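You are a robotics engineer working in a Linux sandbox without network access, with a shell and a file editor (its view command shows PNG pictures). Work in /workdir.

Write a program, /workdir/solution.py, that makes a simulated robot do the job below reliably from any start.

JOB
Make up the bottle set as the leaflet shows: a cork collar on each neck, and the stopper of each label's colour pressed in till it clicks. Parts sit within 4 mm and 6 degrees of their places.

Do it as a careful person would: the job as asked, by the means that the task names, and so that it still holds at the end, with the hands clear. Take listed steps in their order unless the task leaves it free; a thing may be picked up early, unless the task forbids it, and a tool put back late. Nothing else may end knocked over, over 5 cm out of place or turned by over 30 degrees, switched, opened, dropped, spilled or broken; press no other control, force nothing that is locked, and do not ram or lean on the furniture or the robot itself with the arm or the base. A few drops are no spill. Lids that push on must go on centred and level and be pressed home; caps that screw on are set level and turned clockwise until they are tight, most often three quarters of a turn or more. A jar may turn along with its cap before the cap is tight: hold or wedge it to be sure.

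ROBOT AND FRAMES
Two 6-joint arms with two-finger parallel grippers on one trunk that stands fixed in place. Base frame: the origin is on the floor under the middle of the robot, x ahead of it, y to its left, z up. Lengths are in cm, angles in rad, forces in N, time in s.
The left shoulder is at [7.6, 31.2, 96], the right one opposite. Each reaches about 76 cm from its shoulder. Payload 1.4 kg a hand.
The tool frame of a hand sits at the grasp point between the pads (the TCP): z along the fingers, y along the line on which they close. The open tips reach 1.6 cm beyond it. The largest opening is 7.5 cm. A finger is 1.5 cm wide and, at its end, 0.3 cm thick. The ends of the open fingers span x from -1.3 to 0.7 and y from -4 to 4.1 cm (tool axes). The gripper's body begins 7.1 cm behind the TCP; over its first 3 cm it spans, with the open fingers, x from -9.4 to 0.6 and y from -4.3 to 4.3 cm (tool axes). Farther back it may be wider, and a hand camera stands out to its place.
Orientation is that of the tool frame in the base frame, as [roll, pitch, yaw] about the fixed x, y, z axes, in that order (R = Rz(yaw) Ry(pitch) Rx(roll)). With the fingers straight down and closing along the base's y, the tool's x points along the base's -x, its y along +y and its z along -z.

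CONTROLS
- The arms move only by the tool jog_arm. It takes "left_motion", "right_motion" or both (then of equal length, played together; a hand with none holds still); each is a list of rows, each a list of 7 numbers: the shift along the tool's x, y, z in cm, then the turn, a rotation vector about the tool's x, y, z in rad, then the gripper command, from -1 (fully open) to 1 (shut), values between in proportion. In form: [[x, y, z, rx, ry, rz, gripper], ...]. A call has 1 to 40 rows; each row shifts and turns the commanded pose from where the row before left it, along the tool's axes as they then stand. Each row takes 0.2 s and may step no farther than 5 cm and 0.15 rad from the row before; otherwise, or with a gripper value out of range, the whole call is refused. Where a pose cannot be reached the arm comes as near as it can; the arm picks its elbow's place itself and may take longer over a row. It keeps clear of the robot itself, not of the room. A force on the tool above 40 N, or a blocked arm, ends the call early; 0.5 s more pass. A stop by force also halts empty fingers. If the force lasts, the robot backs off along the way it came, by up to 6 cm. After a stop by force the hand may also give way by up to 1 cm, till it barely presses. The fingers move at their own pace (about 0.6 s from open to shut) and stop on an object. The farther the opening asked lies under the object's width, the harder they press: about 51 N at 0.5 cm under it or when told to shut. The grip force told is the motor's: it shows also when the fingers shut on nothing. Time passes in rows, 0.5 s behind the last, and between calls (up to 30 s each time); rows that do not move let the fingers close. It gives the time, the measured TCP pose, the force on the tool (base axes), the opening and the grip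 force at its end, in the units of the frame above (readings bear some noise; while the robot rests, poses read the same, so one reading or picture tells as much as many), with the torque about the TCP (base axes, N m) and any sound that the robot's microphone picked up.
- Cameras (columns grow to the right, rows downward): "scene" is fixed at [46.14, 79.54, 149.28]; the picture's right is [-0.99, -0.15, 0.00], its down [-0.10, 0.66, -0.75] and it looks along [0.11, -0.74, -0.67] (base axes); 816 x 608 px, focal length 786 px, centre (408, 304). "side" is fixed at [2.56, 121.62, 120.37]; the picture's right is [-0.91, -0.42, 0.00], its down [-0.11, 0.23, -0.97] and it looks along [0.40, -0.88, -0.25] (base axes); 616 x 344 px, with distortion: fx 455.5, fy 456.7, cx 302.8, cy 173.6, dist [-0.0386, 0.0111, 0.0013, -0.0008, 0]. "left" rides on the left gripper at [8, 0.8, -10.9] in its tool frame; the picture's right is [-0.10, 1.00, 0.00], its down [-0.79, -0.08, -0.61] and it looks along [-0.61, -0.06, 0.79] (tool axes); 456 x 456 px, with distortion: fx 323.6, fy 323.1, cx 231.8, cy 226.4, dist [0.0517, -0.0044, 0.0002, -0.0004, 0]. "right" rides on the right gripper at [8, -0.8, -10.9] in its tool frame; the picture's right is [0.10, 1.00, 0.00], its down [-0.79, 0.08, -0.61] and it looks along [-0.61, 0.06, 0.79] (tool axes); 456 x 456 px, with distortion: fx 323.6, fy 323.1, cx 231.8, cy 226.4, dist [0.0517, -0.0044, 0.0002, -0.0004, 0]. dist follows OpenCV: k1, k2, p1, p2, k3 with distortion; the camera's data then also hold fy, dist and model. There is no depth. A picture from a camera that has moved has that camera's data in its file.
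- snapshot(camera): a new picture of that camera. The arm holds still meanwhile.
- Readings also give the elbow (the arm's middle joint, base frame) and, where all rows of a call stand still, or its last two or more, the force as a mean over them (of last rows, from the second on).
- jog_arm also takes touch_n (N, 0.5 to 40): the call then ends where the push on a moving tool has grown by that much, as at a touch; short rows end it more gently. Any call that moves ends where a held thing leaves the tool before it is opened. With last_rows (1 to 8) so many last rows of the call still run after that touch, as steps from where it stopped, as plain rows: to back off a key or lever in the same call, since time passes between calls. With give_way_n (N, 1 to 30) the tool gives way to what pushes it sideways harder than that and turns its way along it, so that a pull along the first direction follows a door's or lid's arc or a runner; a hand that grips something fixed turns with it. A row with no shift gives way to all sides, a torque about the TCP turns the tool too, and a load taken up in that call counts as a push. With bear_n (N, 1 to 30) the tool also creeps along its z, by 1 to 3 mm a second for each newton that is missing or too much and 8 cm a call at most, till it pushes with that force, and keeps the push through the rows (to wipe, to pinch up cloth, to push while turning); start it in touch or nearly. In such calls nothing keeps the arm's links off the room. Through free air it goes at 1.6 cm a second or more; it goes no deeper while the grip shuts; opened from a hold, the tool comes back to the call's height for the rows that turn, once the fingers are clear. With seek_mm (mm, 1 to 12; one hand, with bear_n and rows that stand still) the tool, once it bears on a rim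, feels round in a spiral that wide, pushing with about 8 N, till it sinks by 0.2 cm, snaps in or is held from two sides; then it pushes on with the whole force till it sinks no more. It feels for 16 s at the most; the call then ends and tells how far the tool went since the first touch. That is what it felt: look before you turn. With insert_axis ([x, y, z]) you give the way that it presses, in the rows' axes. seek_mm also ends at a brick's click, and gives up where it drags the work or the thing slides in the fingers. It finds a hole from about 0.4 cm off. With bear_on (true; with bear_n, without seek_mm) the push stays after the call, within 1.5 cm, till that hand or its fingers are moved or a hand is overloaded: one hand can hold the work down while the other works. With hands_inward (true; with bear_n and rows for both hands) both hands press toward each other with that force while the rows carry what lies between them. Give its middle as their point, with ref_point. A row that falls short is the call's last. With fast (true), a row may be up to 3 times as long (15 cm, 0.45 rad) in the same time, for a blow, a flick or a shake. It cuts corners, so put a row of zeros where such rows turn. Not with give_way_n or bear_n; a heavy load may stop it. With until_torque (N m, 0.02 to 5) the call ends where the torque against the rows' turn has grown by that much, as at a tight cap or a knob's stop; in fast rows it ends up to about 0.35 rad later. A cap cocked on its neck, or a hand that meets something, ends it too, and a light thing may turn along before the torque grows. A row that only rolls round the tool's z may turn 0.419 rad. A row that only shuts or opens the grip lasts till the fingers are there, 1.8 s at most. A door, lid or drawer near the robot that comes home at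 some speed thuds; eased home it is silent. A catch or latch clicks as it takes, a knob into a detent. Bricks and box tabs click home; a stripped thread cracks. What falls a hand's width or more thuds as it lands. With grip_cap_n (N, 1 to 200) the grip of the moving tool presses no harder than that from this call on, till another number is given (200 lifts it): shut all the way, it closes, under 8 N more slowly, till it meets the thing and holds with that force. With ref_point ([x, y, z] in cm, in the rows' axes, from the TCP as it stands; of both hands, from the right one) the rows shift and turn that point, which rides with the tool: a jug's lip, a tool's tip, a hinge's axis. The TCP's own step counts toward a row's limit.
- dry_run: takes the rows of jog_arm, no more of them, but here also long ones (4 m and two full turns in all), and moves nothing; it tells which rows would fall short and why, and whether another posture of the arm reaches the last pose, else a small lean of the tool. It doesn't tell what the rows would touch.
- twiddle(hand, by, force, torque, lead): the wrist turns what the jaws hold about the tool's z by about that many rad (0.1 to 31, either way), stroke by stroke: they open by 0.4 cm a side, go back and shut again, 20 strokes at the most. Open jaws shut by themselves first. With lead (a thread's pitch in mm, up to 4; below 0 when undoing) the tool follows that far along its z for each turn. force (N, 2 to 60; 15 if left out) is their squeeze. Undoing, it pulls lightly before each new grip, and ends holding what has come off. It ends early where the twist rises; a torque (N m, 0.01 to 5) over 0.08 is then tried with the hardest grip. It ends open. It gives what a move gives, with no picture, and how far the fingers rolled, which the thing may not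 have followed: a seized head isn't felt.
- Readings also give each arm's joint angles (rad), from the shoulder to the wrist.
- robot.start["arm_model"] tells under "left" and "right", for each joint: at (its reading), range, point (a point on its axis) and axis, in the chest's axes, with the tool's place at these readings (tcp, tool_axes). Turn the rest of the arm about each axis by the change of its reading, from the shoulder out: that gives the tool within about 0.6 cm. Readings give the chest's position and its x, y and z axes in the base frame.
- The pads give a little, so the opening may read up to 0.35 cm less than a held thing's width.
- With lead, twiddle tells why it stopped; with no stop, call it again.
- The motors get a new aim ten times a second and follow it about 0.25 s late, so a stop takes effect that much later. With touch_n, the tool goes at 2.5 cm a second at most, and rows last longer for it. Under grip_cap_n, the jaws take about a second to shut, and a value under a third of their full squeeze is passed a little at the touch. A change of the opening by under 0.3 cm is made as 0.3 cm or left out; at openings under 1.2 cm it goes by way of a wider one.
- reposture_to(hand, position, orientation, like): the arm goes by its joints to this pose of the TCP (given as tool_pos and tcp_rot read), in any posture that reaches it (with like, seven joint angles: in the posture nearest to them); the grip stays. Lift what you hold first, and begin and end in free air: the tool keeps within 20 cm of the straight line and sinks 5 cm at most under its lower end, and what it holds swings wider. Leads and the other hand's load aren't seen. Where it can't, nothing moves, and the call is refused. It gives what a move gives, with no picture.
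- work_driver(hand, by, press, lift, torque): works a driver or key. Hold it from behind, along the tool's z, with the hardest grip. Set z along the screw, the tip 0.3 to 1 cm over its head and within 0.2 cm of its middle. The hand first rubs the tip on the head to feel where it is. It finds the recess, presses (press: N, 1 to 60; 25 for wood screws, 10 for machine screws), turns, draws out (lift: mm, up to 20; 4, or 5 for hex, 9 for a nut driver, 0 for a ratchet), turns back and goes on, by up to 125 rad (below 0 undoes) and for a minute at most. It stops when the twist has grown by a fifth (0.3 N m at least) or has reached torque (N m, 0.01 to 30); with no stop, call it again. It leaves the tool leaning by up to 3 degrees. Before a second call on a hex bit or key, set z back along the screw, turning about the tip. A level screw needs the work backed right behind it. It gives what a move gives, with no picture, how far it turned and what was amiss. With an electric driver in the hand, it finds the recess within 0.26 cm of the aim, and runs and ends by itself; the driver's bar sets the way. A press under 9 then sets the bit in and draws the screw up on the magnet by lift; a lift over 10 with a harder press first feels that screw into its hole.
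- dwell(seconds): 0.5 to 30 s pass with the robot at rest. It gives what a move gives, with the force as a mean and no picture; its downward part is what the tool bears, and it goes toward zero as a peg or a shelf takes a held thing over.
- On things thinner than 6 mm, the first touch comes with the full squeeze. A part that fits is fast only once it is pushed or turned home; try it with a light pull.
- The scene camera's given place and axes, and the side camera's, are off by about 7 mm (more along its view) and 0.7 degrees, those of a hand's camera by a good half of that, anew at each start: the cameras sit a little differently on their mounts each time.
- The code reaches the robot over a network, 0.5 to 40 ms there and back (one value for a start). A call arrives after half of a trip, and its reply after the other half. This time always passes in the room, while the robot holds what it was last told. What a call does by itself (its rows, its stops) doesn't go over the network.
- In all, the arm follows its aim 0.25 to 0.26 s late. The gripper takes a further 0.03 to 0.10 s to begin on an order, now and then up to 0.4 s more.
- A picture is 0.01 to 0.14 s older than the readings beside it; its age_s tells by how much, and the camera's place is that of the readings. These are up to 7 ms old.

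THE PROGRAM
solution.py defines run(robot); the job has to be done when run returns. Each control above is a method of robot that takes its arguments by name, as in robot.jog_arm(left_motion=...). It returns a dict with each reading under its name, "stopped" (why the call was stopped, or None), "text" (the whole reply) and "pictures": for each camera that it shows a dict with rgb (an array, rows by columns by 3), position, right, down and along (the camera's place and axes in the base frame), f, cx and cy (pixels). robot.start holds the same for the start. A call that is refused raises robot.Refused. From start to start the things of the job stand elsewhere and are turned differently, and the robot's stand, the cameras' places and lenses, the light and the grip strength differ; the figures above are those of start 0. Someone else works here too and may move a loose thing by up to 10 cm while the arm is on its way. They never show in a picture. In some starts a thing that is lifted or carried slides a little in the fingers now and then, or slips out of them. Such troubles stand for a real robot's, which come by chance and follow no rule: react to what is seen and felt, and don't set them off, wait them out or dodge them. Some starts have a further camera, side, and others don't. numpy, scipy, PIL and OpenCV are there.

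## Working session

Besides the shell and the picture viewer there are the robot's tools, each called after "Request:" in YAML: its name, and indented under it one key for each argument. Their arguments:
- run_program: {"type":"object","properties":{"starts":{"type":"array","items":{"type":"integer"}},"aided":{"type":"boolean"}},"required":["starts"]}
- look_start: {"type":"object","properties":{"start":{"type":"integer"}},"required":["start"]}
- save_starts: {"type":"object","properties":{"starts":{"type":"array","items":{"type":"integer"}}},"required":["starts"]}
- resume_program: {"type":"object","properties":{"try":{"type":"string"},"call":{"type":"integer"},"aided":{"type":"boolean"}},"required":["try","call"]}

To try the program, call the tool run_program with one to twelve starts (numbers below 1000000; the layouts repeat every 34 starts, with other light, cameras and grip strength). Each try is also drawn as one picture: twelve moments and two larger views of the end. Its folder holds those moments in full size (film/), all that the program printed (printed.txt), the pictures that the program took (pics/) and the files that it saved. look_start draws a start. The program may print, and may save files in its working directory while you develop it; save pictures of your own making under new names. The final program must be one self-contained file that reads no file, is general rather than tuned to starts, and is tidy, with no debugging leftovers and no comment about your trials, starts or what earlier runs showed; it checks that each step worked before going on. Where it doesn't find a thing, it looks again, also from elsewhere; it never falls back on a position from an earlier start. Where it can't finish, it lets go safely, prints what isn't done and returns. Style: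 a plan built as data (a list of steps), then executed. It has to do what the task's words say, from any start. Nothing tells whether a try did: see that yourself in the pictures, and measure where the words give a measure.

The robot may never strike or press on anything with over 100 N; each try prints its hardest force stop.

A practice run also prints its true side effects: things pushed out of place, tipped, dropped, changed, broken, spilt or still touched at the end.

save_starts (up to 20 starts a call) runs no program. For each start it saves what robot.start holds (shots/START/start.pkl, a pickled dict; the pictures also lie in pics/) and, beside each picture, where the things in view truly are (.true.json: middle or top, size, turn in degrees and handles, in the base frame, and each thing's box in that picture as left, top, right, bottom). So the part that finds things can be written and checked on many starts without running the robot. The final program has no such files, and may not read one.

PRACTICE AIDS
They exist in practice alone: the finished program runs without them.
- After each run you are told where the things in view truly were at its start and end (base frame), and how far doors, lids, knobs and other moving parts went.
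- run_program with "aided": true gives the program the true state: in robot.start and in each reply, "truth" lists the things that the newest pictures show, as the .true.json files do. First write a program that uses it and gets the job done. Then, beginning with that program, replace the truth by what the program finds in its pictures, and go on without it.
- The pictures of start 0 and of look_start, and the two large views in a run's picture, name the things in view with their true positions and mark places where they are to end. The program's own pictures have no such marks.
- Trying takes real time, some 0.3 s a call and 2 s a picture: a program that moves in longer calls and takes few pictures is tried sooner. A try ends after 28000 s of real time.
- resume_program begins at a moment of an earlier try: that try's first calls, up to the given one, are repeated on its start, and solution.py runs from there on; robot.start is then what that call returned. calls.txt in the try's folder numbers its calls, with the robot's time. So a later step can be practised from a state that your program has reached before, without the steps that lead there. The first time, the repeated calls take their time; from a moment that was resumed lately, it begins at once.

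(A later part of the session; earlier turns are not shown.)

```bash
cd /workdir; cat src/1_geometry.py src/2_shapes.py
```

```text
"""Makes up the bottle set: bottles into the stand, a collar on each neck, the stoppers pressed home.

One Gaussian belief holds the errors of both arms and all cameras together with the poses of the
things. Every picture refines it by fitting the outlines of the things to the edges that it shows.
Lengths are in cm, angles in rad, and poses are 4 x 4 matrices.
"""
import copy
import itertools
from dataclasses import dataclass, field

import cv2
import numpy as np
from scipy.linalg import block_diag
from scipy.spatial import ConvexHull
from scipy.spatial.transform import Rotation

# ------------------------------------------------------------------ geometry

X, Y, Z = np.eye(3)
TABLE_HEIGHT = 74.0
SIDES = {"left": 1, "right": -1}
JOINT_LOW = np.array([-2.583, -1.536, 0.035, -1.536, 0.035, -2.059])
JOINT_HIGH = np.array([3.019, 2.059, 3.054, 1.536, 3.107, 2.059])
FINGERS_DOWN = np.diag([-1.0, 1.0, -1.0])
HALF_TURN = np.diag([-1.0, -1.0, 1.0, 1.0])
FULL_OPENING = 7.5


class Setback(Exception):
    """A step did not work out; the message says how."""


def turn(vector):
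    return cv2.Rodrigues(np.asarray(vector, float))[0]


def turn_vector(rotation):
    return Rotation.from_matrix(rotation).as_rotvec()


def pose(position=(0, 0, 0), rotation=np.eye(3)):
    matrix = np.eye(4)
    matrix[:3, :3], matrix[:3, 3] = rotation, position
    return matrix


def inverse(matrix):
    return pose(-matrix[:3, 3] @ matrix[:3, :3], matrix[:3, :3].T)


def carry(matrix, points):
    return np.asarray(points) @ matrix[:3, :3].T + matrix[:3, 3]


def shifted(matrix, shift):
    return pose(matrix[:3, 3] + shift, matrix[:3, :3])


def length(vectors):
    return np.linalg.norm(vectors, axis=-1)


def unit(vectors):
    return vectors / (length(vectors)[..., None] + 1e-12)


def skew(v):
    return np.array([[0, -v[2], v[1]], [v[2], 0, -v[0]], [-v[1], v[0], 0]])


def twists(point, axes):
    """Motions about the origin for shifts along three axes, then turns about them through a point."""
    return np.block([[axes, skew(point) @ axes], [np.zeros((3, 3)), axes]])


def twists_at(point, motions):
    """Restates motions about the origin as the shift of a point and the turn about it."""
    return np.vstack([motions[:3] - skew(point) @ motions[3:], motions[3:]])


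def tool_rotation(heading, pitch):
    """Fingers down, then raised by the pitch toward the heading."""
    return turn(Z * heading) @ turn(-Y * pitch) @ FINGERS_DOWN


def arm_root(side):
    return np.array([6.0, 30.0 * side, 92.0])


def forward(side, joints):
    """The tool's pose, and a point and the direction of each joint's axis."""
    axes = (-side * Z, Y, Y, Y, side * Z, -side * X)
    links = ((2, 0, 4), (0, 0, 26.4), (24.5, 0, 6), (7.4, 0, 0), (3.5, 0, 0), (13.13, 0, -4.4))
    angles = joints - np.array([0, 0, 1, 0, 1, 0]) * np.pi / 2
    position, rotation, points, directions = arm_root(side), np.eye(3), [], []
    for axis, link, angle in zip(axes, links, angles):
        points.append(position)
        directions.append(rotation @ axis)
        rotation = rotation @ turn(axis * angle)
        position = position + rotation @ link
    return pose(position, rotation @ turn(Y * np.pi / 2)), np.array(points), np.array(directions)


def backward(side, tool):
    """The joint angles for a tool pose, or None where the arm is too short."""
    wrist = carry(tool, (-4.4, 0, -16.63)) - arm_root(side) - 4 * Z
    swing = np.arctan2(wrist[1], wrist[0])
    local = turn(-Z * swing) @ tool[:3, :3]
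    pitch, yaw = np.arctan2(-local[2, 2], local[0, 2]), np.arcsin(np.clip(local[1, 2], -1, 1))
    out, up = np.hypot(*wrist[:2]) - 2 - 7.4 * np.cos(pitch), wrist[2] + 7.4 * np.sin(pitch)
    upper, fore = 26.4, np.hypot(24.5, 6)
    cosine = (out ** 2 + up ** 2 - upper ** 2 - fore ** 2) / (2 * upper * fore)
    if abs(cosine) > 1:
        return None
    bend = np.arccos(cosine)
    shoulder = np.arctan2(out, up) - np.arctan2(fore * np.sin(bend), upper + fore * cosine)
    elbow = bend + np.arctan2(6, 24.5)
    rest = (turn(Y * pitch) @ turn(Z * yaw)).T @ local[:, 1]
    return np.array([-side * swing, shoulder, elbow, pitch - shoulder - elbow + np.pi / 2,
                     np.pi / 2 + side * yaw, -side * np.arctan2(rest[2], rest[1])])


def joint_margin(joints):
    return min((joints - JOINT_LOW).min(), (JOINT_HIGH - joints).min())


def gravity_torques(tool, points, directions):
    """Rough torques (N m) of the links' weights about the joints."""
    masses = ((points[1:3].mean(0), 1.4), (points[2:4].mean(0), 1.0), (points[4], 0.45),
              (points[5], 0.4), (carry(tool, (-4, 0, -9)), 0.7))
    torques = np.zeros(6)
    for last, (centre, mass) in enumerate(masses, 2):
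        lever = centre - points[:last]
        torques[:last] += 0.0981 * mass * (lever[:, 0] * directions[:last, 1] - lever[:, 1] * directions[:last, 0])
    return torques


# ------------------------------------------------------------------ shapes

@dataclass
class Tube:
    """A cylinder about the z axis, with or without a bore."""
    radius: float
    low: float
    high: float
    bore: float = 0.0

    def depth(self, origins, rays, grow):
        """How far each ray runs inside."""
        def wall(radius):
            square = (rays[:, :2] ** 2).sum(1) + 1e-12
            middle = -(origins[:, :2] * rays[:, :2]).sum(1) / square
            half = np.sqrt(np.maximum(middle ** 2 - ((origins[:, :2] ** 2).sum(1) - radius ** 2) / square, 0))
            return middle - half, middle + half

        low, high = (self.low - grow - origins[:, 2]) / rays[:, 2], (self.high + grow - origins[:, 2]) / rays[:, 2]
        enter, leave = wall(self.radius + grow)
        enter = np.maximum(np.maximum(enter, np.minimum(low, high)), 0)
        leave = np.minimum(leave, np.maximum(low, high))
        if not self.bore:
            return leave - enter
        bore_enter, bore_leave = wall(self.bore - grow)
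        return leave - enter - np.maximum(np.minimum(leave, bore_leave) - np.maximum(enter, bore_enter), 0)

    def distance(self, points):
        out = np.hypot(points[..., 0], points[..., 1]) - self.radius
        up = np.maximum(self.low - points[..., 2], points[..., 2] - self.high)
        return np.hypot(np.maximum(out, 0), np.maximum(up, 0)) + np.minimum(np.maximum(out, up), 0)


class Hull:
    """The convex body around some corners."""

    def __init__(self, corners):
        self.planes = np.unique(ConvexHull(np.array(list(corners), float)).equations.round(6), axis=0)

    def depth(self, origins, rays, grow):
        """How far each ray runs inside."""
        slope = rays @ self.planes[:, :3].T + 1e-12
        hits = (grow - self.planes[:, 3] - origins @ self.planes[:, :3].T) / slope
        return np.where(slope > 0, hits, np.inf).min(1) - np.where(slope < 0, hits, 0).max(1).clip(0)

    def distance(self, points):
        return (points @ self.planes[:, :3].T + self.planes[:, 3]).max(-1)


def ring(radius, height, centre=0.0, count=36):
    """Points on a level circle, and the steps from each to the next."""
    angles = np.arange(count) * 2 * np.pi / count
    spokes = radius * np.c_[np.cos(angles), np.sin(angles), np.zeros(count)]
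    return spokes + (centre, 0, height), np.cross(Z, spokes) * 2 * np.pi / count


def line(start, end, spacing=0.7):
    """Points on a straight line, and the steps from each to the next."""
    span = np.subtract(end, start)
    count = max(1, round(length(span) / spacing))
    return start + np.outer(np.arange(count) + 0.5, span / count), np.tile(span / count, (count, 1))


def front(radius, *heights):
    """Points on the side of a round part that faces along x."""
    return np.array([(radius * np.cos(angle), radius * np.sin(angle), z) for angle in (-0.8, 0, 0.8) for z in heights])


@dataclass(eq=False)
class Shape:
    """What a thing fills, the edges that it shows, its patches of one colour, and the tilts that it can rest at.

    Walls are the flanks of its round parts.
    """
    name: str
    solids: list
    edges: list = field(default_factory=list)
    walls: list = field(default_factory=list)
    patches: list = field(default_factory=list)
    tilts: tuple = (0.0,)
    radius: float = 0.0
    height: float = 0.0

    def outline(self, eye):
        pieces = list(self.edges)
        for (radius, low, high), sign in itertools.product(self.walls, (1, -1)):
            angle = np.arctan2(eye[1], eye[0]) + sign * np.arccos(radius / max(radius, np.hypot(*eye[:2])))
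            flank = radius * np.array([np.cos(angle), np.sin(angle), 0])
            pieces.append(line(flank + Z * low, flank + Z * high, 0.3))
        return tuple(np.vstack(part) for part in zip(*pieces))

    def hides(self, points, eye, grow=0.0):
        rays = unit(eye - points) + 1e-9
        return np.any([solid.depth(points, rays, grow) > 0.15 for solid in self.solids], 0)

    def distance(self, points):
        return np.min([solid.distance(points) for solid in self.solids], 0)

    def resting(self, tilt, heading, place=(0.0, 0.0)):
        """The pose on the table, tilted toward a heading, with the middle over a place."""
        rotation = turn(Z * heading) @ turn(Y * tilt)
        middle = rotation @ Z * self.height / 2
        lowest = min((points @ rotation[2]).min() for points, _ in self.edges) if tilt else 0.0
        return pose((place[0] - middle[0], place[1] - middle[1], TABLE_HEIGHT - lowest), rotation)


def board(name, size, holes, hole_radius):
    """A block with a row of holes along its x axis."""
    x, y, top = size[0] / 2, size[1] / 2, size[2]
    edges = [ring(hole_radius, top, centre) for centre in holes]
    for sign, z in itertools.product((1, -1), (0.05, top)):
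        edges += [line((0.3 - x, sign * y, z), (x - 0.3, sign * y, z)), line((sign * x, 0.3 - y, z), (sign * x, y - 0.3, z))]
    between = np.r_[holes, holes[-1] - holes[0] + holes[1]] - (holes[1] - holes[0]) / 2
    patches = [np.array([(u, v, top) for u in between.clip(1 - x, x - 1) for v in (0.9 - y, 0, y - 0.9)]),
               np.array([(u, v, top) for u in holes for v in (-0.3 * hole_radius, 0.3 * hole_radius)]),
               np.array([(u, v, 0) for u in holes for v in (-y - 3, y + 3)] + [(-x - 3, 0, 0), (x + 3, 0, 0)])]
    return Shape(name, [Hull(itertools.product((-x, x), (-y, y), (0, top)))], edges, [], patches,
                 radius=np.hypot(x, y), height=top)


def leaflet():
    """The leaning board, known by its outline and its dark drawings of the stand; the origin is mid front foot."""
    def face(*spots):
        return np.array([(across, 0.495 * up - 0.03, 0.869 * up) for across, up in spots])

    frames = ((-21, 21, 0.1, 30.5), (7.55, 19.85, 5.35, 8.3))
    edges = [line(a, b, 1.0) for left, right, low, high in frames
             for a, b in itertools.pairwise(face((left, low), (right, low), (right, high), (left, high), (left, low)))]
    drawings = face((10.6, 6), (10.6, 7.6), (13.6, 6), (13.6, 7.6), (16.6, 6), (16.6, 7.6), (-4.5, 6.3), (3, 5.2), (5, 5))
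    paper = face((-3, 2.5), (3, 2.5), (10, 3.5), (17, 3.5), (10, 10.3), (17, 10.3), (-3, 12.7), (3, 12.7), (-15, 1.5))
    body = Hull((x, y, z) for x in (-21, 21) for y, z in ((0, 0), (19.3, 0), (15.1, 26.5)))
    return Shape("leaflet", [body], edges, [], [drawings, paper], radius=29.0, height=26.5)


def gripper(opening):
    """The hand in the tool's frame; its edges are those that its own camera sees of the fingers."""
    half = opening / 2
    solids, edges = [Hull(itertools.product((-9.4, 0.7), (-8, 8), (-10, -6.2)))], []
    for sign in (1, -1):
        def finger(*corners):
            return [(x, sign * (half + y), z) for x, y, z in corners]

        tip = finger((0.7, 0, 1.3), (0.7, 0.25, 1.3), (-0.5, 0, 1.6), (-0.5, 0.25, 1.6))
        waist = finger((0.7, 0, -1.3), (0.7, 0.66, -1.3), (-2.7, 0, -1.3), (-2.7, 0.5, -1.3))
        root = finger((0.7, 0, -7.1), (0.7, 3.1, -7.1), (-7, 0, -7.1), (-7, 2, -7.1))
        solids += [Hull(tip + waist), Hull(waist + root)]
        inner = finger((-0.984, 0, 1), (-1.846, 0, 0), (-3.663, 0, -3), (-4.453, 0, -4))
        outer = finger((0.7, 0.253, 1), (0.7, 0.66, -1.3), (0.7, 2.211, -5))
        edges += [line(a, b, 0.25) for edge in (inner, outer) for a, b in itertools.pairwise(edge)]
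    return Shape("gripper", solids, edges)


HOLES = (-11.4, -3.8, 3.8, 11.4)
STAND = board("stand", (30.95, 7.57, 3.0), HOLES, 2.19)
HOLDER = board("holder", (24.4, 4.78, 2.4), (-9.3, -3.1, 3.1, 9.3), 1.05)
LEAFLET = leaflet()
TRUNK = Shape("trunk", [Hull(itertools.product((-5, 17), (-43, 43), (80, 86.3))), Tube(4.0, 86, 160)], radius=50.0)
BOTTLE = Shape("bottle", [Tube(2.05, 0, 7.75), Tube(1.2, 7.75, 11.15)],
               [ring(2.09, 0.29), ring(2.12, 3.0), ring(2.1, 6.56), ring(1.265, 11.18)],
               [(2.09, 0.5, 2.8), (2.115, 3.2, 6.4), (2.065, 6.8, 7.4), (1.25, 8.4, 11.0)],
               [front(2.12, 3.6, 4.8, 6.0), front(1.25, 8.6, 9.5, 10.4)], (0.0, np.pi / 2), radius=2.1, height=11.2)
COLLAR = Shape("collar", [Tube(2.02, 0.1, 1.22, bore=1.4)],
               [ring(2.05, 0.12), ring(2.04, 1.24), ring(1.37, 1.24), ring(1.4, 0.07)], [(2.05, 0.2, 1.1)],
               [np.vstack([ring(1.7, 1.3, count=8)[0], front(2.05, 0.7)])], (0.0, np.pi / 2), radius=2.05, height=1.3)
STOPPER = Shape("stopper", [Tube(0.9, 0.1, 2.0), Tube(1.47, 2.0, 3.35)],
                [ring(0.925, 0.17, count=24), ring(1.5, 1.88), ring(1.45, 3.4)],
                [(0.94, 0.3, 1.75), (1.555, 2.15, 3.15)],
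                [np.vstack([ring(0.9, 3.4, count=4)[0], front(1.56, 2.4, 3.0)]), front(0.94, 0.4, 0.8)],
                (0.0, 1.24, np.pi), radius=1.56, height=3.4)
```

```bash
cd /workdir; cat src/3_belief.py src/4_tracking.py
```

```text
# ------------------------------------------------------------------ belief

class Belief:
    """A joint Gaussian over everything uncertain, handed out in blocks."""

    def __init__(self):
        self.mean, self.cov = np.zeros(0), np.zeros((0, 0))

    def claim(self, sigma, mean=0.0):
        block = slice(len(self.mean), len(self.mean) + len(sigma))
        self.mean = np.r_[self.mean, np.zeros(len(sigma)) + mean]
        self.cov = block_diag(self.cov, np.diag(np.square(sigma)))
        return block

    def reset(self, block, sigma):
        self.mean[block] = 0
        self.cov[block, :] = self.cov[:, block] = 0
        self.loosen(block, sigma)

    def loosen(self, block, sigma):
        """Adds doubt: sigma is one figure for each number, or a matrix with a column for each cause."""
        causes = np.diag(sigma) if np.ndim(sigma) == 1 else sigma
        self.cov[block, block] += causes @ causes.T


class Frame:
    """An uncertain pose that rides on a parent frame, or stands in the room."""

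    def __init__(self, belief, parent=None, home=np.eye(4), sigma=np.zeros(6)):
        self.belief, self.parent, self.home = belief, parent, home
        self.block = belief.claim(sigma)

    def attach(self, parent, home, sigma):
        self.parent, self.home = parent, home
        self.belief.reset(self.block, sigma)

    def local(self):
        error = self.belief.mean[self.block]
        return pose(self.home[:3, 3] + error[:3], turn(error[3:]) @ self.home[:3, :3])

    def pose(self):
        return self.parent.pose() @ self.local() if self.parent else self.local()

    def position(self):
        return self.pose()[:3, 3]

    def motions(self):
        """How the frame moves with each number of the belief."""
        motions = self.parent.motions() if self.parent else np.zeros((6, len(self.belief.mean)))
        motions[:, self.block] += twists(self.position(), self.parent.pose()[:3, :3] if self.parent else np.eye(3))
        return motions


class Thing(Frame):
    """A thing on the table, in a hand or on another thing; its paints are the colours of its shape's patches."""

    def __init__(self, belief, shape, colour="", paints=()):
        super().__init__(belief)
        self.shape, self.paints, self.name = shape, paints, f"{colour} {shape.name}".strip()
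        self.rivals, self.sightings, self.missed = [], 0, False

    def rides(self, other):
        return self.parent is other or (isinstance(self.parent, Thing) and self.parent.rides(other))

    def middle(self):
        return carry(self.pose(), Z * self.shape.height / 2)


class Linkage:
    """Where an arm's tool truly is, given what its motors read.

    The errors are those of the arm's root, and for each joint an offset, a yield under the arm's
    weight, play toward the side that it is pushed to, and a remainder that is new after each move.
    """
    ROOT = (0, 0, 0, 0, -0.0165, 0), (1.3, 0.35, 0.2, 0.004, 0.006, 0.005)
    OFFSET = (0.004, 0.003, 0.002, 0, 0, 0), (0.006, 0.005, 0.005, 0.05, 0.03, 0.05)
    YIELD = (0, 0.0008, 0.0004, 0.0045, 0.016, 0), (0, 0.0003, 0.0006, 0.002, 0.007, 0.004)
    PLAY = (-0.0029, -0.00065, -0.0003, -0.0005, -0.0014, -0.0009), (0.0008,) * 6
    REMAINDER = (0.0008, 0.0007, 0.0008, 0.0012, 0.0012, 0.0012)

    def __init__(self, belief, side):
        self.belief, self.side = belief, side
        self.root = Frame(belief, None, pose(arm_root(side), turn(self.ROOT[0][3:])), self.ROOT[1])
        self.terms = [belief.claim(sigma, mean) for mean, sigma in (self.OFFSET, self.YIELD, self.PLAY)]
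        self.terms.append(belief.claim(self.REMAINDER))
        self.joints = self.factors = None

    def observe(self, joints, pushed):
        if self.joints is not None and np.abs(joints - self.joints).max() > 0.001:
            self.belief.reset(self.terms[-1], self.REMAINDER)
        self.joints, self.factors = joints, self.factors_at(joints, pushed)

    def factors_at(self, joints, pushed):
        return 1.0, gravity_torques(*forward(self.side, joints)), pushed, 1.0

    def errors(self, factors):
        return sum(self.belief.mean[term] * factor for term, factor in zip(self.terms, factors))

    def mounting(self):
        return self.root.pose() @ pose(-arm_root(self.side))

    def pose_at(self, joints):
        return self.mounting() @ forward(self.side, joints + self.errors(self.factors))[0]

    def pose(self):
        return self.pose_at(self.joints)

    def joint_motions(self):
        _, points, directions = forward(self.side, self.joints + self.errors(self.factors))
        mounting = self.mounting()
        directions = directions @ mounting[:3, :3].T
        return np.vstack([np.cross(carry(mounting, points), directions).T, directions.T])

    def motions(self):
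        motions, by_joint = self.root.motions(), self.joint_motions()
        for term, factor in zip(self.terms, self.factors):
            motions[:, term] += by_joint * factor
        return motions

    def solve(self, tool, pushed=None):
        """What the motors must read for the tool to be there; rough unless the joints' push is given."""
        joints = backward(self.side, inverse(self.mounting()) @ tool)
        if joints is None:
            return None
        readings = joints - self.errors((*self.factors[:2], 0, 0))
        return readings if pushed is None else joints - self.errors(self.factors_at(readings, pushed)[:3])


# ------------------------------------------------------------------ pictures

PAINTS = {  # ranges of log(red / green), log(blue / green) and log(brightness), all against the table's colour
    "red": ((0.3, 1.6), (-0.15, 0.15), (-1.6, 0.2)),
    "black": ((-0.03, 0.1), (-0.1, 0.05), (-2.3, -0.9)),
    "white": ((-0.05, 0.06), (-0.08, 0.05), (-0.7, 0.6)),
    "yellow": ((0.05, 0.3), (-2.2, -0.6), (-1.3, 0.3)),
    "green": ((-0.7, -0.1), (-0.7, -0.08), (-1.7, -0.7)),
    "brown": ((0.16, 0.7), (-0.7, -0.06), (-1.8, -0.9)),
    "blue": ((-0.35, 0.02), (0.2, 1.0), (-1.7, -0.6)),
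    "clear": ((-0.1, 0.02), (-0.1, 0.02), (-0.9, 0.1)),
    "cork": ((0.12, 0.33), (-0.46, -0.16), (-1.7, -0.1)),
    "dark wood": ((0.08, 0.32), (-0.3, -0.05), (-1.0, -0.3)),
    "pale wood": ((0.1, 0.25), (-0.38, -0.12), (-0.35, 0.05)),
    "hollow": ((0.15, 0.45), (-0.5, -0.08), (-2.8, -1.0)),
    "ink": ((0.08, 0.45), (-0.45, -0.04), (-2.4, -0.7)),
    "table": ((-0.04, 0.06), (-0.07, 0.05), (-0.9, 0.4)),
    "brass": ((0.1, 0.22), (-0.8, -0.36), (-1.2, 0.1)),
}
WORK_AREA = ((12.0, 84.0), (-70.0, 70.0))


def table_grid(spacing):
    xs, ys = np.meshgrid(*(np.arange(low, high, spacing) for low, high in WORK_AREA))
    return np.c_[xs.ravel(), ys.ravel(), np.full(xs.size, TABLE_HEIGHT)]


class Picture:
    """One picture, with the lens that took it and the uncertain frame of its camera."""

    def __init__(self, data, camera):
        self.camera, self.rgb = camera, np.asarray(data["rgb"])
        self.size = np.array(self.rgb.shape[1::-1])
        self.focal = np.array([data["f"], data.get("fy", data["f"])])
        self.centre = np.array([data["cx"], data["cy"]]) - 0.5
        self.distortion = data.get("dist", (0.0, 0.0))[:2]
        self.smooth = cv2.GaussianBlur(self.rgb.astype(np.float32), (0, 0), 0.6)
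        self.ridges, self.tints, self.likenesses = None, None, {}

    def pixels(self, local):
        """Projects points that are given in the camera's frame."""
        flat = local[..., :2] / np.maximum(local[..., 2:], 0.5)
        square = np.minimum((flat ** 2).sum(-1, keepdims=True), 2)
        return flat * (1 + square * (self.distortion[0] + square * self.distortion[1])) * self.focal + self.centre

    def project(self, points):
        return self.pixels(carry(inverse(self.camera.pose()), points))

    def slopes(self, points):
        """Pixels of the points, and how they change as the points shift."""
        pixels = self.project(points + np.vstack([np.zeros(3), 1e-3 * np.eye(3)])[:, None])
        return pixels[0], np.moveaxis(pixels[1:] - pixels[0], 0, -1) / 1e-3

    def covers(self, points, border=5):
        local = carry(inverse(self.camera.pose()), points)
        pixels = self.pixels(local)
        return (local[..., 2] > 3) & ((pixels > border) & (pixels < self.size - 1 - border)).all(-1)

    def sample(self, pixels, image=None, method=cv2.INTER_LINEAR):
        image = self.smooth if image is None else image
        flat = pixels.reshape(-1, 2).astype(np.float32)
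        grid = np.resize(flat, (len(flat) // 4096 + 1, min(len(flat), 4096), 2))
        values = cv2.remap(image, grid, None, method, borderMode=cv2.BORDER_REPLICATE)
        return values.reshape(-1, *image.shape[2:])[:len(flat)].reshape(*pixels.shape[:-1], *image.shape[2:])

    def likeness(self, paint, points):
        """How like a paint the picture is where the points lie, from 0 to 1."""
        if self.tints is None:
            grid = table_grid(1.0)
            colours = np.vstack([self.sample(self.project(grid))[self.covers(grid)], self.smooth[::40, ::40].reshape(-1, 3)])
            colours = colours[np.argsort(np.ptp(np.log(colours + 4), axis=1).clip(0.45), kind="stable")[:len(colours) * 2 // 3]]
            shades = self.smooth / np.median(colours[colours.sum(1) >= np.median(colours.sum(1))], 0).clip(1) + 0.05
            self.tints = np.log(np.dstack([shades[..., 0] / shades[..., 1], shades[..., 2] / shades[..., 1], shades.mean(2)]))
        if paint not in self.likenesses:
            low, high = np.transpose(PAINTS[paint])
            beyond = (self.tints - self.tints.clip(low, high)) / (0.05, 0.06, 0.2)
            self.likenesses[paint] = np.exp(-0.5 * (beyond ** 2).sum(2)).astype(np.float32)
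        return self.sample(self.project(points), self.likenesses[paint])

    def nearest_edges(self, pixels, along, radius):
        """Offset and contrast of the likeliest edge across each piece of outline."""
        steps = np.arange(-radius - 1, radius + 1.01, 0.5)
        across = pixels[:, None] + (along[:, ::-1] * (-1, 1))[:, None] * steps[:, None]
        strips = [self.sample(across + k * along[:, None], method=cv2.INTER_CUBIC) for k in (-1.2, 0, 1.2)]
        profile = sum(strips) / 3
        slope = length(profile[:, 2:] - profile[:, :-2])
        skewed = length(strips[2] - strips[0])[:, 1:-1] / 2.4
        contrast = np.maximum(slope - 1.5 * skewed, 0) / (profile[:, 1:-1].mean(2) + 25)
        peaks = (slope[:, 1:-1] >= slope[:, 2:]) & (slope[:, 1:-1] > slope[:, :-2])
        merit = peaks * np.sqrt(contrast[:, 1:-1]) * np.exp(-0.5 * (steps[2:-2] / (0.7 * radius)) ** 2)
        rows, best = np.arange(len(pixels)), merit.argmax(1) + 1
        before, peak, after = (slope[rows, best + k] for k in (-1, 0, 1))
        seen = merit.max(1) > 0
        offset = steps[best + 1] + 0.25 * (before - after) / np.minimum(before - 2 * peak + after, -1e-6)
        return np.where(seen, offset, 0), contrast[rows, best] * seen

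    def edge_scores(self, pixels, along):
        """How well an edge of the right direction runs within a pixel or two of each place."""
        if self.ridges is None:
            tone = np.log(self.smooth + 25)
            dx, dy = cv2.Sobel(tone, cv2.CV_32F, 1, 0) / 8, cv2.Sobel(tone, cv2.CV_32F, 0, 1) / 8
            xx, xy, yy = (cv2.GaussianBlur((a * b).sum(2), (0, 0), 0.8) for a, b in ((dx, dx), (dx, dy), (dy, dy)))
            angles = (np.arange(8) * np.pi / 8).astype(np.float32)
            slopes = [np.sqrt(np.abs(xx * s * s - 2 * xy * s * c + yy * c * c)) for s, c in zip(np.sin(angles), np.cos(angles))]
            self.ridges = np.zeros((8, *xx.shape), np.float32)
            for k in range(8):
                edge = np.maximum(slopes[k] - 1.5 * slopes[k - 4], 0)
                edge /= edge + 0.06
                self.ridges[k] = cv2.GaussianBlur(cv2.dilate(edge, np.ones((3, 3))), (0, 0), 1.0) - cv2.blur(edge, (21, 21))
        direction = np.rint(np.arctan2(along[..., 1], along[..., 0]) * 8 / np.pi).astype(int) % 8
        spot = np.rint(pixels).astype(int).clip(0, self.size - 1)
        return self.ridges[direction, spot[..., 1], spot[..., 0]]


def hidden(points, eye, blockers, owner=None):
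    """Which points lie behind a blocker as seen from the eye."""
    covered = np.zeros(len(points), bool)
    for blocker in blockers:
        back = inverse(blocker.pose())
        covered |= blocker.shape.hides(carry(back, points), carry(back, eye), 0.0 if blocker is owner else 0.2)
    return covered


class Trace:
    """The part of a thing's outline that a picture should show, and how it lies to the picture's edges."""

    def __init__(self, picture, thing, blockers):
        self.picture, self.thing = picture, thing
        place, eye = thing.pose(), picture.camera.position()
        own_eye = carry(inverse(place), eye)
        points, steps = thing.shape.outline(own_eye)
        facing = ~thing.shape.hides(points, own_eye) if thing in blockers else np.ones(len(points), bool)
        shown = facing & picture.covers(carry(place, points))
        if shown.any():
            shown[shown] = ~hidden(carry(place, points[shown]), eye, [b for b in blockers if b is not thing])
        self.points, self.steps, self.share = points[shown], steps[shown], shown.sum() / facing.sum()
        self.support = 0.0

    def aim(self):
        """Projects the outline as now believed; the slopes are for a motion of the thing against the camera."""
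        place = self.thing.pose()
        arms = self.points @ place[:3, :3].T
        self.pixels, slopes = self.picture.slopes(arms + place[:3, 3])
        along = np.einsum("nij,nj->ni", slopes, self.steps @ place[:3, :3].T)
        self.along, self.weights = unit(along), np.minimum(length(along) / 4, 1)
        self.slopes = np.concatenate([slopes, np.cross(arms[:, None], slopes)], 2)
        self.motions = twists_at(place[:3, 3], self.thing.motions() - self.picture.camera.motions())

    def measure(self, radius):
        self.aim()
        self.offsets, contrast = self.picture.nearest_edges(self.pixels, self.along, radius)
        self.sharpness = np.clip(contrast / 0.08, 0, 1) ** 2
        self.across = np.einsum("ni,nij->nj", self.along[:, ::-1] * (-1, 1), self.slopes)
        agreement = self.sharpness / (1 + (self.offsets / 0.9) ** 4)
        self.support = agreement @ self.weights / (self.weights.sum() + 2)
        return self.support


def fit(belief, traces, prior, radii):
    """Moves the mean till the outlines lie on the edges; returns the drop in covariance and the strain on the prior."""
    depths = [0.004 * np.r_[trace.thing.middle() - trace.picture.camera.position(), 0, 0, 0] for trace in traces]
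    scatter = block_diag(*(np.diag(np.square([0.015] * 3 + [0.002] * 3)) + np.outer(depth, depth) for depth in depths))
    for radius in radii:
        for trace in traces:
            trace.measure(radius)
        motions = np.vstack([trace.motions for trace in traces])
        cross = belief.cov @ motions.T
        spread, start = motions @ cross + scatter, motions @ (prior - belief.mean)
        moves = np.zeros(len(start))
        for _ in range(5):
            blocks, pulls = [], []
            for trace, move in zip(traces, moves.reshape(-1, 6)):
                misfit = (trace.offsets - trace.across @ move) / (0.3 * radius)
                weighted = trace.across.T * (trace.weights * trace.sharpness / (1 + misfit ** 2) / (0.3 * radius) ** 2)
                blocks.append(weighted @ trace.across)
                pulls.append(weighted @ trace.offsets)
            information = block_diag(*blocks)
            blend = np.linalg.inv(np.eye(len(start)) + information @ spread)
            pull = blend @ (np.concatenate(pulls) - information @ start)
            moves = start + spread @ pull
        belief.mean = prior + cross @ pull
    drop = cross @ blend @ information @ cross.T
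    return (drop + drop.T) / 2, pull @ spread @ pull


def likely_means(belief, traces, count=3):
    """Tries the belief's widest doubts on a grid; returns the means that put the outlines best on edges."""
    for trace in traces:
        trace.aim()
    values, vectors = np.linalg.eigh(belief.cov)
    root = vectors * np.sqrt(values.clip(0))
    pick = slice(None, None, 1 + sum(len(trace.points) for trace in traces) // 250)
    slopes = np.vstack([trace.slopes[pick] @ (trace.motions @ root) for trace in traces])
    pixels, along, weights = (np.concatenate([getattr(trace, name)[pick] for trace in traces])
                              for name in ("pixels", "along", "weights"))
    flat = slopes.reshape(-1, len(root))
    values, vectors = np.linalg.eigh(flat.T @ flat / len(pixels))
    widths, modes = np.sqrt(values[:-4:-1].clip(1e-6)), vectors[:, :-4:-1]
    reach = np.minimum(3 * widths / 2.5, 24).astype(int)
    axes = [np.linspace(-3, 3, 2 * steps + 1) * (steps > 0) for steps in reach]
    grid = np.stack(np.meshgrid(*axes), -1).reshape(-1, 3)
    grid = grid[length(grid) <= 3.05]
    flow = (slopes @ modes).astype(np.float32)
    scores = np.concatenate([traces[0].picture.edge_scores(pixels + np.einsum("gk,nik->gni", part, flow), along) @ weights
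                             for part in np.array_split(grid, 1 + len(grid) // 4000)])
    scores = scores / weights.sum() - 0.003 * length(grid) ** 2
    means = []
    while len(means) < count and np.isfinite(scores.max()):
        best = grid[scores.argmax()]
        means.append(belief.mean + root @ modes @ best)
        scores[length((grid - best) * widths) < 6] = -np.inf
    return means


def track(picture, things, blockers, least=0.4):
    """Updates the belief with the things that the picture bears out; returns the traces of all in view."""
    belief = picture.camera.belief

    def traces_of(chosen):
        return [trace for trace in (Trace(picture, thing, blockers) for thing in chosen) if len(trace.points) >= 12]

    prior, traces = belief.mean.copy(), traces_of(things)
    best, best_merit = prior, -np.inf
    for mean in likely_means(belief, traces) if traces else []:
        belief.mean = mean
        traces = traces_of(things)
        if traces:
            strain = fit(belief, traces, prior, (5, 3, 2))[1]
            merit = sum((trace.measure(2) - 0.2) * trace.weights.sum() for trace in traces) - 0.2 * strain
            if merit > best_merit:
                best, best_merit = belief.mean, merit
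    belief.mean = best
    traces = traces_of(things)
    borne_out = [trace for trace in traces if trace.measure(2) > least]
    if borne_out:
        belief.cov = belief.cov - fit(belief, borne_out, prior, (2, 2))[0]
    else:
        belief.mean = prior
    for trace in traces:
        trace.measure(2)
    return {trace.thing: trace for trace in traces}
```

```bash
cd /workdir; cat src/5_finding.py src/6_arm.py
```

```text
# ------------------------------------------------------------------ finding

def facing(places, eye):
    """Spins poses of a round part about its axis till their x axis faces the eye."""
    axes, toward = places[:, :3, 2], eye - places[:, :3, 3]
    fronts = unit(toward - axes * (toward * axes).sum(1, keepdims=True))
    spun = places.copy()
    spun[:, :3, 0], spun[:, :3, 1] = fronts, np.cross(axes, fronts)
    return spun


def spread_over(places, points):
    """The points as each of many poses carries them."""
    return points @ places[:, :3, :3].transpose(0, 2, 1) + places[:, None, :3, 3]


def paint_match(picture, thing, blockers):
    """How well the patches that the picture should show of a thing have their colours, and no rival's."""
    eye = picture.camera.position()
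    place = facing(thing.pose()[None], eye)[0] if thing.shape.walls else thing.pose()
    matches = []
    for patch, *paints in zip(thing.shape.patches, thing.paints, *thing.rivals):
        points = carry(place, patch)
        shown = picture.covers(points) & ~hidden(points, eye, blockers, thing)
        if shown.mean() > 0.3:
            matches.append([picture.likeness(paint, points[shown]).mean() for paint in paints])
    if not matches:
        return 0.3
    own, *rivals = np.prod(matches, 0) ** (1 / len(matches))
    return own * (0.3 if max(rivals, default=0) > own + 0.05 else 1)


def steep(picture, points):
    """Whether the camera looks down on the points steeply enough to tell small things apart."""
    return unit(picture.camera.position() - points)[..., 2] > 0.42


def table_share(picture, centre, radius, blockers):
    """How much of a ring on the table looks like table, of the part in view; None if too little is."""
    points = ring(radius, TABLE_HEIGHT, count=24)[0] + (centre[0], centre[1], 0)
    shown = picture.covers(points) & ~hidden(points, picture.camera.position(), blockers)
    return picture.likeness("table", points[shown]).mean() if shown.sum() >= 6 else None


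def rough_merits(picture, thing, places):
    """A quick rating of many poses of about the same tilt, by colours and edges."""
    eye, shape = picture.camera.position(), thing.shape
    places = facing(places, eye) if shape.walls else places
    own_eye, colours = carry(inverse(places[len(places) // 2]), eye), np.ones(len(places))
    for patch, paint in zip(shape.patches, thing.paints):
        colours *= (0.1 + 0.9 * picture.likeness(paint, spread_over(places, patch)).mean(1)) ** (1 / len(thing.paints))
    likely = np.flatnonzero(colours > max(0.25, 0.6 * colours.max()))
    merits = np.zeros(len(places))
    points, steps = shape.outline(own_eye)
    shown = np.flatnonzero(~shape.hides(points, own_eye))
    shown = shown[::1 + len(shown) // 48]
    for some in np.array_split(likely, 1 + len(likely) // 5000) if len(likely) else []:
        starts = spread_over(places[some], points[shown])
        pixels = picture.project(starts)
        along = picture.project(spread_over(places[some], (points + 0.1 * steps)[shown])) - pixels
        inside = ((pixels > 0) & (pixels < picture.size)).all(-1)
        merits[some] = colours[some] * (0.15 + (picture.edge_scores(pixels, along) * inside).mean(1))
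    return merits


def resting_places(picture, thing, tilt, blockers, reach):
    """Batches of the poses in view in which a thing could rest, within reach of where it was last."""
    shape, eye = thing.shape, picture.camera.position()
    if shape is LEAFLET:
        spacing, headings = 0.8, np.radians(np.arange(-111, -68, 3))
    elif not shape.walls:
        spacing, headings = 1.0, np.radians(np.arange(0, 180, 5))
    else:
        spacing, headings = 0.4, np.radians(np.arange(0, 360, 15)) if 0 < tilt < np.pi else [0.0]
    grid = table_grid(spacing)
    grid = grid[length(grid[:, :2] - thing.position()[:2]) < reach]
    for blocker in blockers:
        if blocker.shape in (STAND, HOLDER) and shape.walls and thing.missed:
            grid[blocker.shape.distance(carry(inverse(blocker.pose()), grid + Z)) < 0, 2] += blocker.shape.height
    middles = grid + Z * (carry(shape.resting(tilt, 0), Z * shape.height / 2)[2] - TABLE_HEIGHT)
    seen = picture.covers(middles, 0)
    if shape.walls:
        seen[seen] = steep(picture, middles[seen]) & ~hidden(middles[seen] + Z * 0.5, eye, blockers)
    for heading in headings if seen.any() else []:
        places = np.tile(shape.resting(tilt, heading), (seen.sum(), 1, 1))
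        places[:, :3, 3] += grid[seen] - Z * TABLE_HEIGHT
        yield places


def slack(shape, place, shift, turning):
    """Doubts of a resting pose: along the table, and about the vertical where that shows."""
    return shift, shift, 0.0, 0.0, 0.0, 0.0 if shape.walls and abs(place[2, 2]) > 0.9 else turning


def examine(picture, thing, place, blockers):
    """Fits a thing to the picture from a rough pose, leaving the belief alone; returns a merit and the fitted pose."""
    scratch, shape = Belief(), thing.shape
    view, trial = copy.copy(picture), Thing(scratch, shape, paints=thing.paints)
    view.camera, trial.rivals = Frame(scratch, None, picture.camera.pose()), thing.rivals
    if shape is STAND and place[:3, 0] @ thing.pose()[:3, 0] < 0:
        place = place @ HALF_TURN
    trial.attach(None, place, slack(shape, place, *((0.5, 0.12) if shape.walls else (1.0, 0.05))))
    others, shown = [blocker for blocker in blockers if not blocker.rides(thing)], [trial]
    for rider in (blocker for blocker in blockers if blocker.rides(thing)):
        shown.append(Thing(scratch, rider.shape))
        shown[-1].attach(trial, inverse(thing.pose()) @ rider.pose(), np.zeros(6))
    trace = track(view, [trial], others + shown, least=0.2).get(trial)
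    if trace is None or any(other.shape.distance(carry(inverse(other.pose()), trial.middle())) < 0.4 for other in others):
        return 0.0, place
    merit = trace.support * paint_match(view, trial, others + shown) * min(1, trace.share / (0.8 if shape.walls else 0.55))
    around = table_share(view, trial.middle(), shape.radius + 1.5, others + shown) if shape.walls else None
    return merit * (1 if around is None else min(1, around / 0.6)), trial.pose()


def find(picture, thing, blockers, tilts, reach):
    """The merit and pose of the best match for a thing in a picture."""
    found = []
    for tilt in tilts:
        merits, places = [np.zeros(0)], [np.zeros((0, 4, 4))]
        for batch in resting_places(picture, thing, tilt, blockers, reach):
            rated = rough_merits(picture, thing, batch)
            best = np.argsort(-rated)[:300]
            merits.append(rated[best])
            places.append(batch[best])
        merits, places = np.concatenate(merits), np.concatenate(places)
        marks = spread_over(places, np.array([[0, 0, 0], Z * thing.shape.height]))
        for _ in range(4):
            if merits.max(initial=0) > 0.1:
                best = merits.argmax()
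                found.append(examine(picture, thing, places[best], blockers))
                merits[length(marks - marks[best]).max(1) < 1.5] = 0
        if any(merit > 0.7 for merit, _ in found):
            break
    return max(found, key=lambda match: match[0], default=(0.0, None))


# ------------------------------------------------------------------ arms

class Arm:
    """One arm with its hand and camera. Goals are true poses; friction and the load's weight are fed forward."""
    FRICTION = np.array([0.006, 0.015, 0.015, 0.018, 0.011, 0.009])
    STIFFNESS = np.array([80.0, 80.0, 80.0, 35.0, 12.0, 12.0])
    LENS_AXES = np.array([[-0.0975, -0.787, -0.609], [0.995, -0.077, -0.060], [0.0, -0.612, 0.791]])
    BOTTLE_WEIGHT = 1.2

    def __init__(self, robot, belief, name):
        self.robot, self.name, self.side = robot, name, SIDES[name]
        self.linkage = Linkage(belief, self.side)
        mirror = np.array([[self.side, 1, 1], [1, self.side, self.side], [1, 1, 1]])
        mount = pose((8.0, 0.78 * self.side, -10.9), Rotation.from_matrix(self.LENS_AXES * mirror).as_matrix())
        self.camera = Frame(belief, self.linkage, mount, (0.27, 0.25, 0.36, 0.005, 0.005, 0.005))
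        self.hand, self.links = Thing(belief, None), Thing(belief, None)
        self.hand.parent = self.linkage
        self.reply, self.opening, self.load = robot.start, FULL_OPENING, None
        self.command = self.read_joints()
        self.lead = np.outer((-1, 0, 1), self.FRICTION)
        self.direction, self.way_out = np.zeros(6, int), []
        self.synced = self.parked = self.heard_click = False
        self.take(robot.start)

    def read_joints(self):
        rotation = Rotation.from_euler("xyz", self.reply[f"{self.name}_tcp_rot"]).as_matrix()
        joints = backward(self.side, pose(self.reply[f"{self.name}_tool_pos"], rotation))
        return np.delete(self.reply[f"{self.name}_joint angles"], 2) if joints is None else joints

    def take(self, reply):
        self.reply, self.push = reply, reply[f"{self.name}_contact_force"][2]
        self.joints, self.width = self.read_joints(), reply[f"{self.name}_gripper_width"]
        self.heard_click |= any(line.startswith("heard") and ("snap" in line or "click" in line)
                                for line in reply["text"].splitlines())
        self.linkage.observe(self.joints, np.tanh((self.command - self.joints) / 0.004))
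        self.hand.shape = gripper(self.width)
        cube = np.array(list(itertools.product((-3.5, 3.5), repeat=3)))
        bones = itertools.pairwise([*forward(self.side, self.joints)[1][1:], carry(self.pose(), (-4.4, 0, -13.5))])
        self.links.shape = Shape("arm", [Hull([*(a + cube), *(b + cube)]) for a, b in bones])

    def pose(self):
        return self.linkage.pose()

    def holds(self, shape):
        return abs(self.width + 0.12 - 2 * shape.radius) < 0.3

    def rows(self, commands):
        tools = [forward(self.side, joints)[0] for joints in [self.command, *commands]]
        steps = [inverse(a) @ b for a, b in itertools.pairwise(tools)]
        grip = 1 - 2 * self.opening / FULL_OPENING
        return {f"{self.name}_motion": [[*step[:3, 3].tolist(), *turn_vector(step[:3, :3]).tolist(), grip] for step in steps]}

    def passes(self, route):
        """Whether the robot would let the arm through these joint readings."""
        try:
            return "fall short" not in self.robot.dry_run(**self.rows(route))["text"]
        except self.robot.Refused:
            return False

    def stride(self, start, end):
        """The share of a full row that a joint step takes."""
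        step = inverse(forward(self.side, start)[0]) @ forward(self.side, end)[0]
        return max(length(step[:3, 3]) / 4.5, length(turn_vector(step[:3, :3])) / 0.13, np.abs(end - start).max() / 0.15)

    def play(self, goals):
        """Runs through joint commands, a row each unless the step is too long for one."""
        commands = [self.command]
        for goal in np.clip(goals, JOINT_LOW + 0.005, JOINT_HIGH - 0.005):
            commands += list(np.linspace(commands[-1], goal, int(self.stride(commands[-1], goal)) + 2)[1:])
        for first in range(1, len(commands), 40):
            part = commands[first:first + 40]
            self.reply = self.robot.jog_arm(**self.rows(part))
            trouble = self.reply["stopped"] or ("it fell short" if "out of reach" in self.reply["text"] else None)
            self.command, self.synced = (self.read_joints(), False) if trouble else (part[-1], self.synced)
            self.take(self.reply)
            if trouble:
                raise Setback(f"the {self.name} arm stopped: {trouble}")
            if self.load and not self.holds(self.load.shape):
                raise Setback(f"the {self.load.name} slipped from the {self.name} hand")

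    def sync(self):
        """Pins the robot's commanded pose down again after a call that left it unknown."""
        if self.synced:
            return
        tool = forward(self.side, self.joints)[0]
        try:
            reply = self.robot.reposture_to(hand=self.name, position=tool[:3, 3].tolist(),
                                            orientation=Rotation.from_matrix(tool[:3, :3]).as_euler("xyz").tolist())
        except self.robot.Refused:
            return
        self.command, self.synced = self.joints, not reply["stopped"]
        self.take(reply)

    def strain(self, joints):
        """The joints' offsets that push the tool down with one newton."""
        tool, points, directions = forward(self.side, joints)
        return -0.01 * np.cross(directions, tool[:3, 3] - points)[:, 2] / self.STIFFNESS

    def sag(self, joints):
        return self.strain(joints) * self.BOTTLE_WEIGHT * bool(self.load and self.load.shape is BOTTLE)

    def at_ease(self):
        """The command at which no joint is urged either way."""
        return self.joints + self.lead[[0, 2]].mean(0) - self.sag(self.joints)

    def follow(self, route, pace=0.8, free=True):
        """Moves through joint readings, easing in and out; moves in free air teach the friction."""
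        route = np.array([self.joints, *route])
        marks = np.cumsum([0] + [self.stride(a, b) + 1e-6 for a, b in itertools.pairwise(route)])
        count = int(marks[-1] / pace) + 2
        speeds = np.minimum(np.minimum(np.arange(count), np.arange(count)[::-1]) * 0.35 + 0.35, 1)
        places = np.cumsum(speeds) / speeds.sum() * marks[-1]
        commands, anchor = [self.command], self.joints.copy()
        for stop in np.array([np.interp(places, marks, column) for column in route.T]).T:
            moving = np.abs(stop - anchor) > 0.0008
            self.direction[moving], anchor[moving] = np.sign(stop - anchor)[moving], stop[moving]
            commands.append(np.where(moving, stop + self.lead[self.direction + 1, range(6)] - self.sag(stop), commands[-1]))
        self.play(commands[1:] + commands[-1:])
        if free and self.synced:
            learned = np.flatnonzero((np.abs(route[-1] - route[0]) > 0.015) & (np.abs(route[-1] - self.joints) < 0.025))
            self.lead[self.direction[learned] + 1, learned] += 0.35 * (route[-1] - self.joints)[learned]

    def straight(self, start, end):
        """Joint readings along the straight way between two poses."""
        shift, twist = end[:3, 3] - start[:3, 3], turn_vector(end[:3, :3] @ start[:3, :3].T)
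        shares = np.linspace(0, 1, int(max(length(shift) / 2, length(twist) / 0.1)) + 2)[1:]
        route = [self.linkage.solve(pose(start[:3, 3] + k * shift, turn(k * twist) @ start[:3, :3]), self.direction)
                 for k in shares]
        if any(joints is None or joint_margin(joints) < -0.02 for joints in route):
            raise Setback(f"the {self.name} arm cannot reach there")
        return route

    def glide(self, *goals, pace=0.55, free=True):
        """Moves in straight lines through poses."""
        legs = [self.straight(a, b) for a, b in itertools.pairwise([self.pose(), *goals])]
        self.follow([joints for leg in legs for joints in leg], pace, free)

    def crossing(self, point, goal):
        """How far a point in the tool's frame misses a goal if the shoulder alone lowers it, and the slopes of that."""
        point = carry(self.pose(), point)
        slopes = twists_at(point, self.linkage.joint_motions())[:3]
        flatten = np.c_[np.eye(2), -slopes[:2, 1] / slopes[2, 1]]
        return flatten @ (point - goal), flatten @ slopes

    def line_up(self, point, goal, tolerance):
        """Trims the first joint and the wrist, each with a short run-up, till the point would come down on the goal."""
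        trim = np.zeros(6)
        for _ in range(6):
            miss, slopes = self.crossing(point, goal)
            steps = np.zeros(6)
            steps[[0, 3]] = np.linalg.solve(slopes[:, [0, 3]], -miss)
            chosen = np.abs(steps) * length(slopes.T) > tolerance
            if not chosen.any():
                return
            wanted, self.direction[chosen] = self.joints + steps.clip(-0.04, 0.04), 1
            resting = np.r_[self.command[0], self.at_ease()[1:]]
            run_up = np.where(chosen, wanted + self.lead[0] - self.sag(wanted) - 0.012, resting)
            arrival = np.where(chosen, wanted + self.lead[2] - self.sag(wanted) + trim, resting)
            self.play([run_up, run_up, (run_up + arrival) / 2, arrival, arrival])
            trim += 0.6 * chosen * (wanted - self.joints)

    def sink(self, point, height):
        """Lowers a point in the tool's frame to a height by the shoulder alone, while friction holds the other joints."""
        point, start, shoulder = carry(self.pose(), point), self.at_ease(), np.eye(6)[1]
        step = (height - point[2]) / twists_at(point, self.linkage.joint_motions())[2, 1]
        start[0], self.direction[1] = (start[0] + self.command[0]) / 2, 1
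        start += shoulder * np.ptp(self.lead[:, 1]) / 2
        self.play([start + shoulder * step * share for share in (0, 0.2, 0.4, 0.6, 0.8, 1, 1)])

    def press(self, start, force):
        """Pushes straight down with about a force, by leaning the command on from a start."""
        goal = start + force * self.strain(self.joints)
        self.play([*np.linspace(self.command, goal, 4)[1:], goal])

    def ease(self):
        """Takes all push off the hand."""
        for _ in range(3):
            goal = self.joints + self.lead[[0, 2]].mean(0)
            self.play([*np.linspace(self.command, goal, 4)[1:]])
            if abs(self.push) < 8:
                return

    def set_opening(self, opening):
        self.opening = min(opening, FULL_OPENING)
        self.play([self.command] * 3)

    def withdraw(self):
        """Leaves the work by the way that was planned for it."""
        while self.way_out and self.way_out[0][2, 3] < self.pose()[2, 3] + 0.2:
            self.way_out.pop(0)
        if self.way_out:
            first = self.way_out[0]
            straight_up = [shifted(self.pose(), Z * (first[2, 3] - self.pose()[2, 3]))] if len(self.way_out) > 1 else [first]
            self.glide(*straight_up, *self.way_out[1:])
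        self.way_out = []
```

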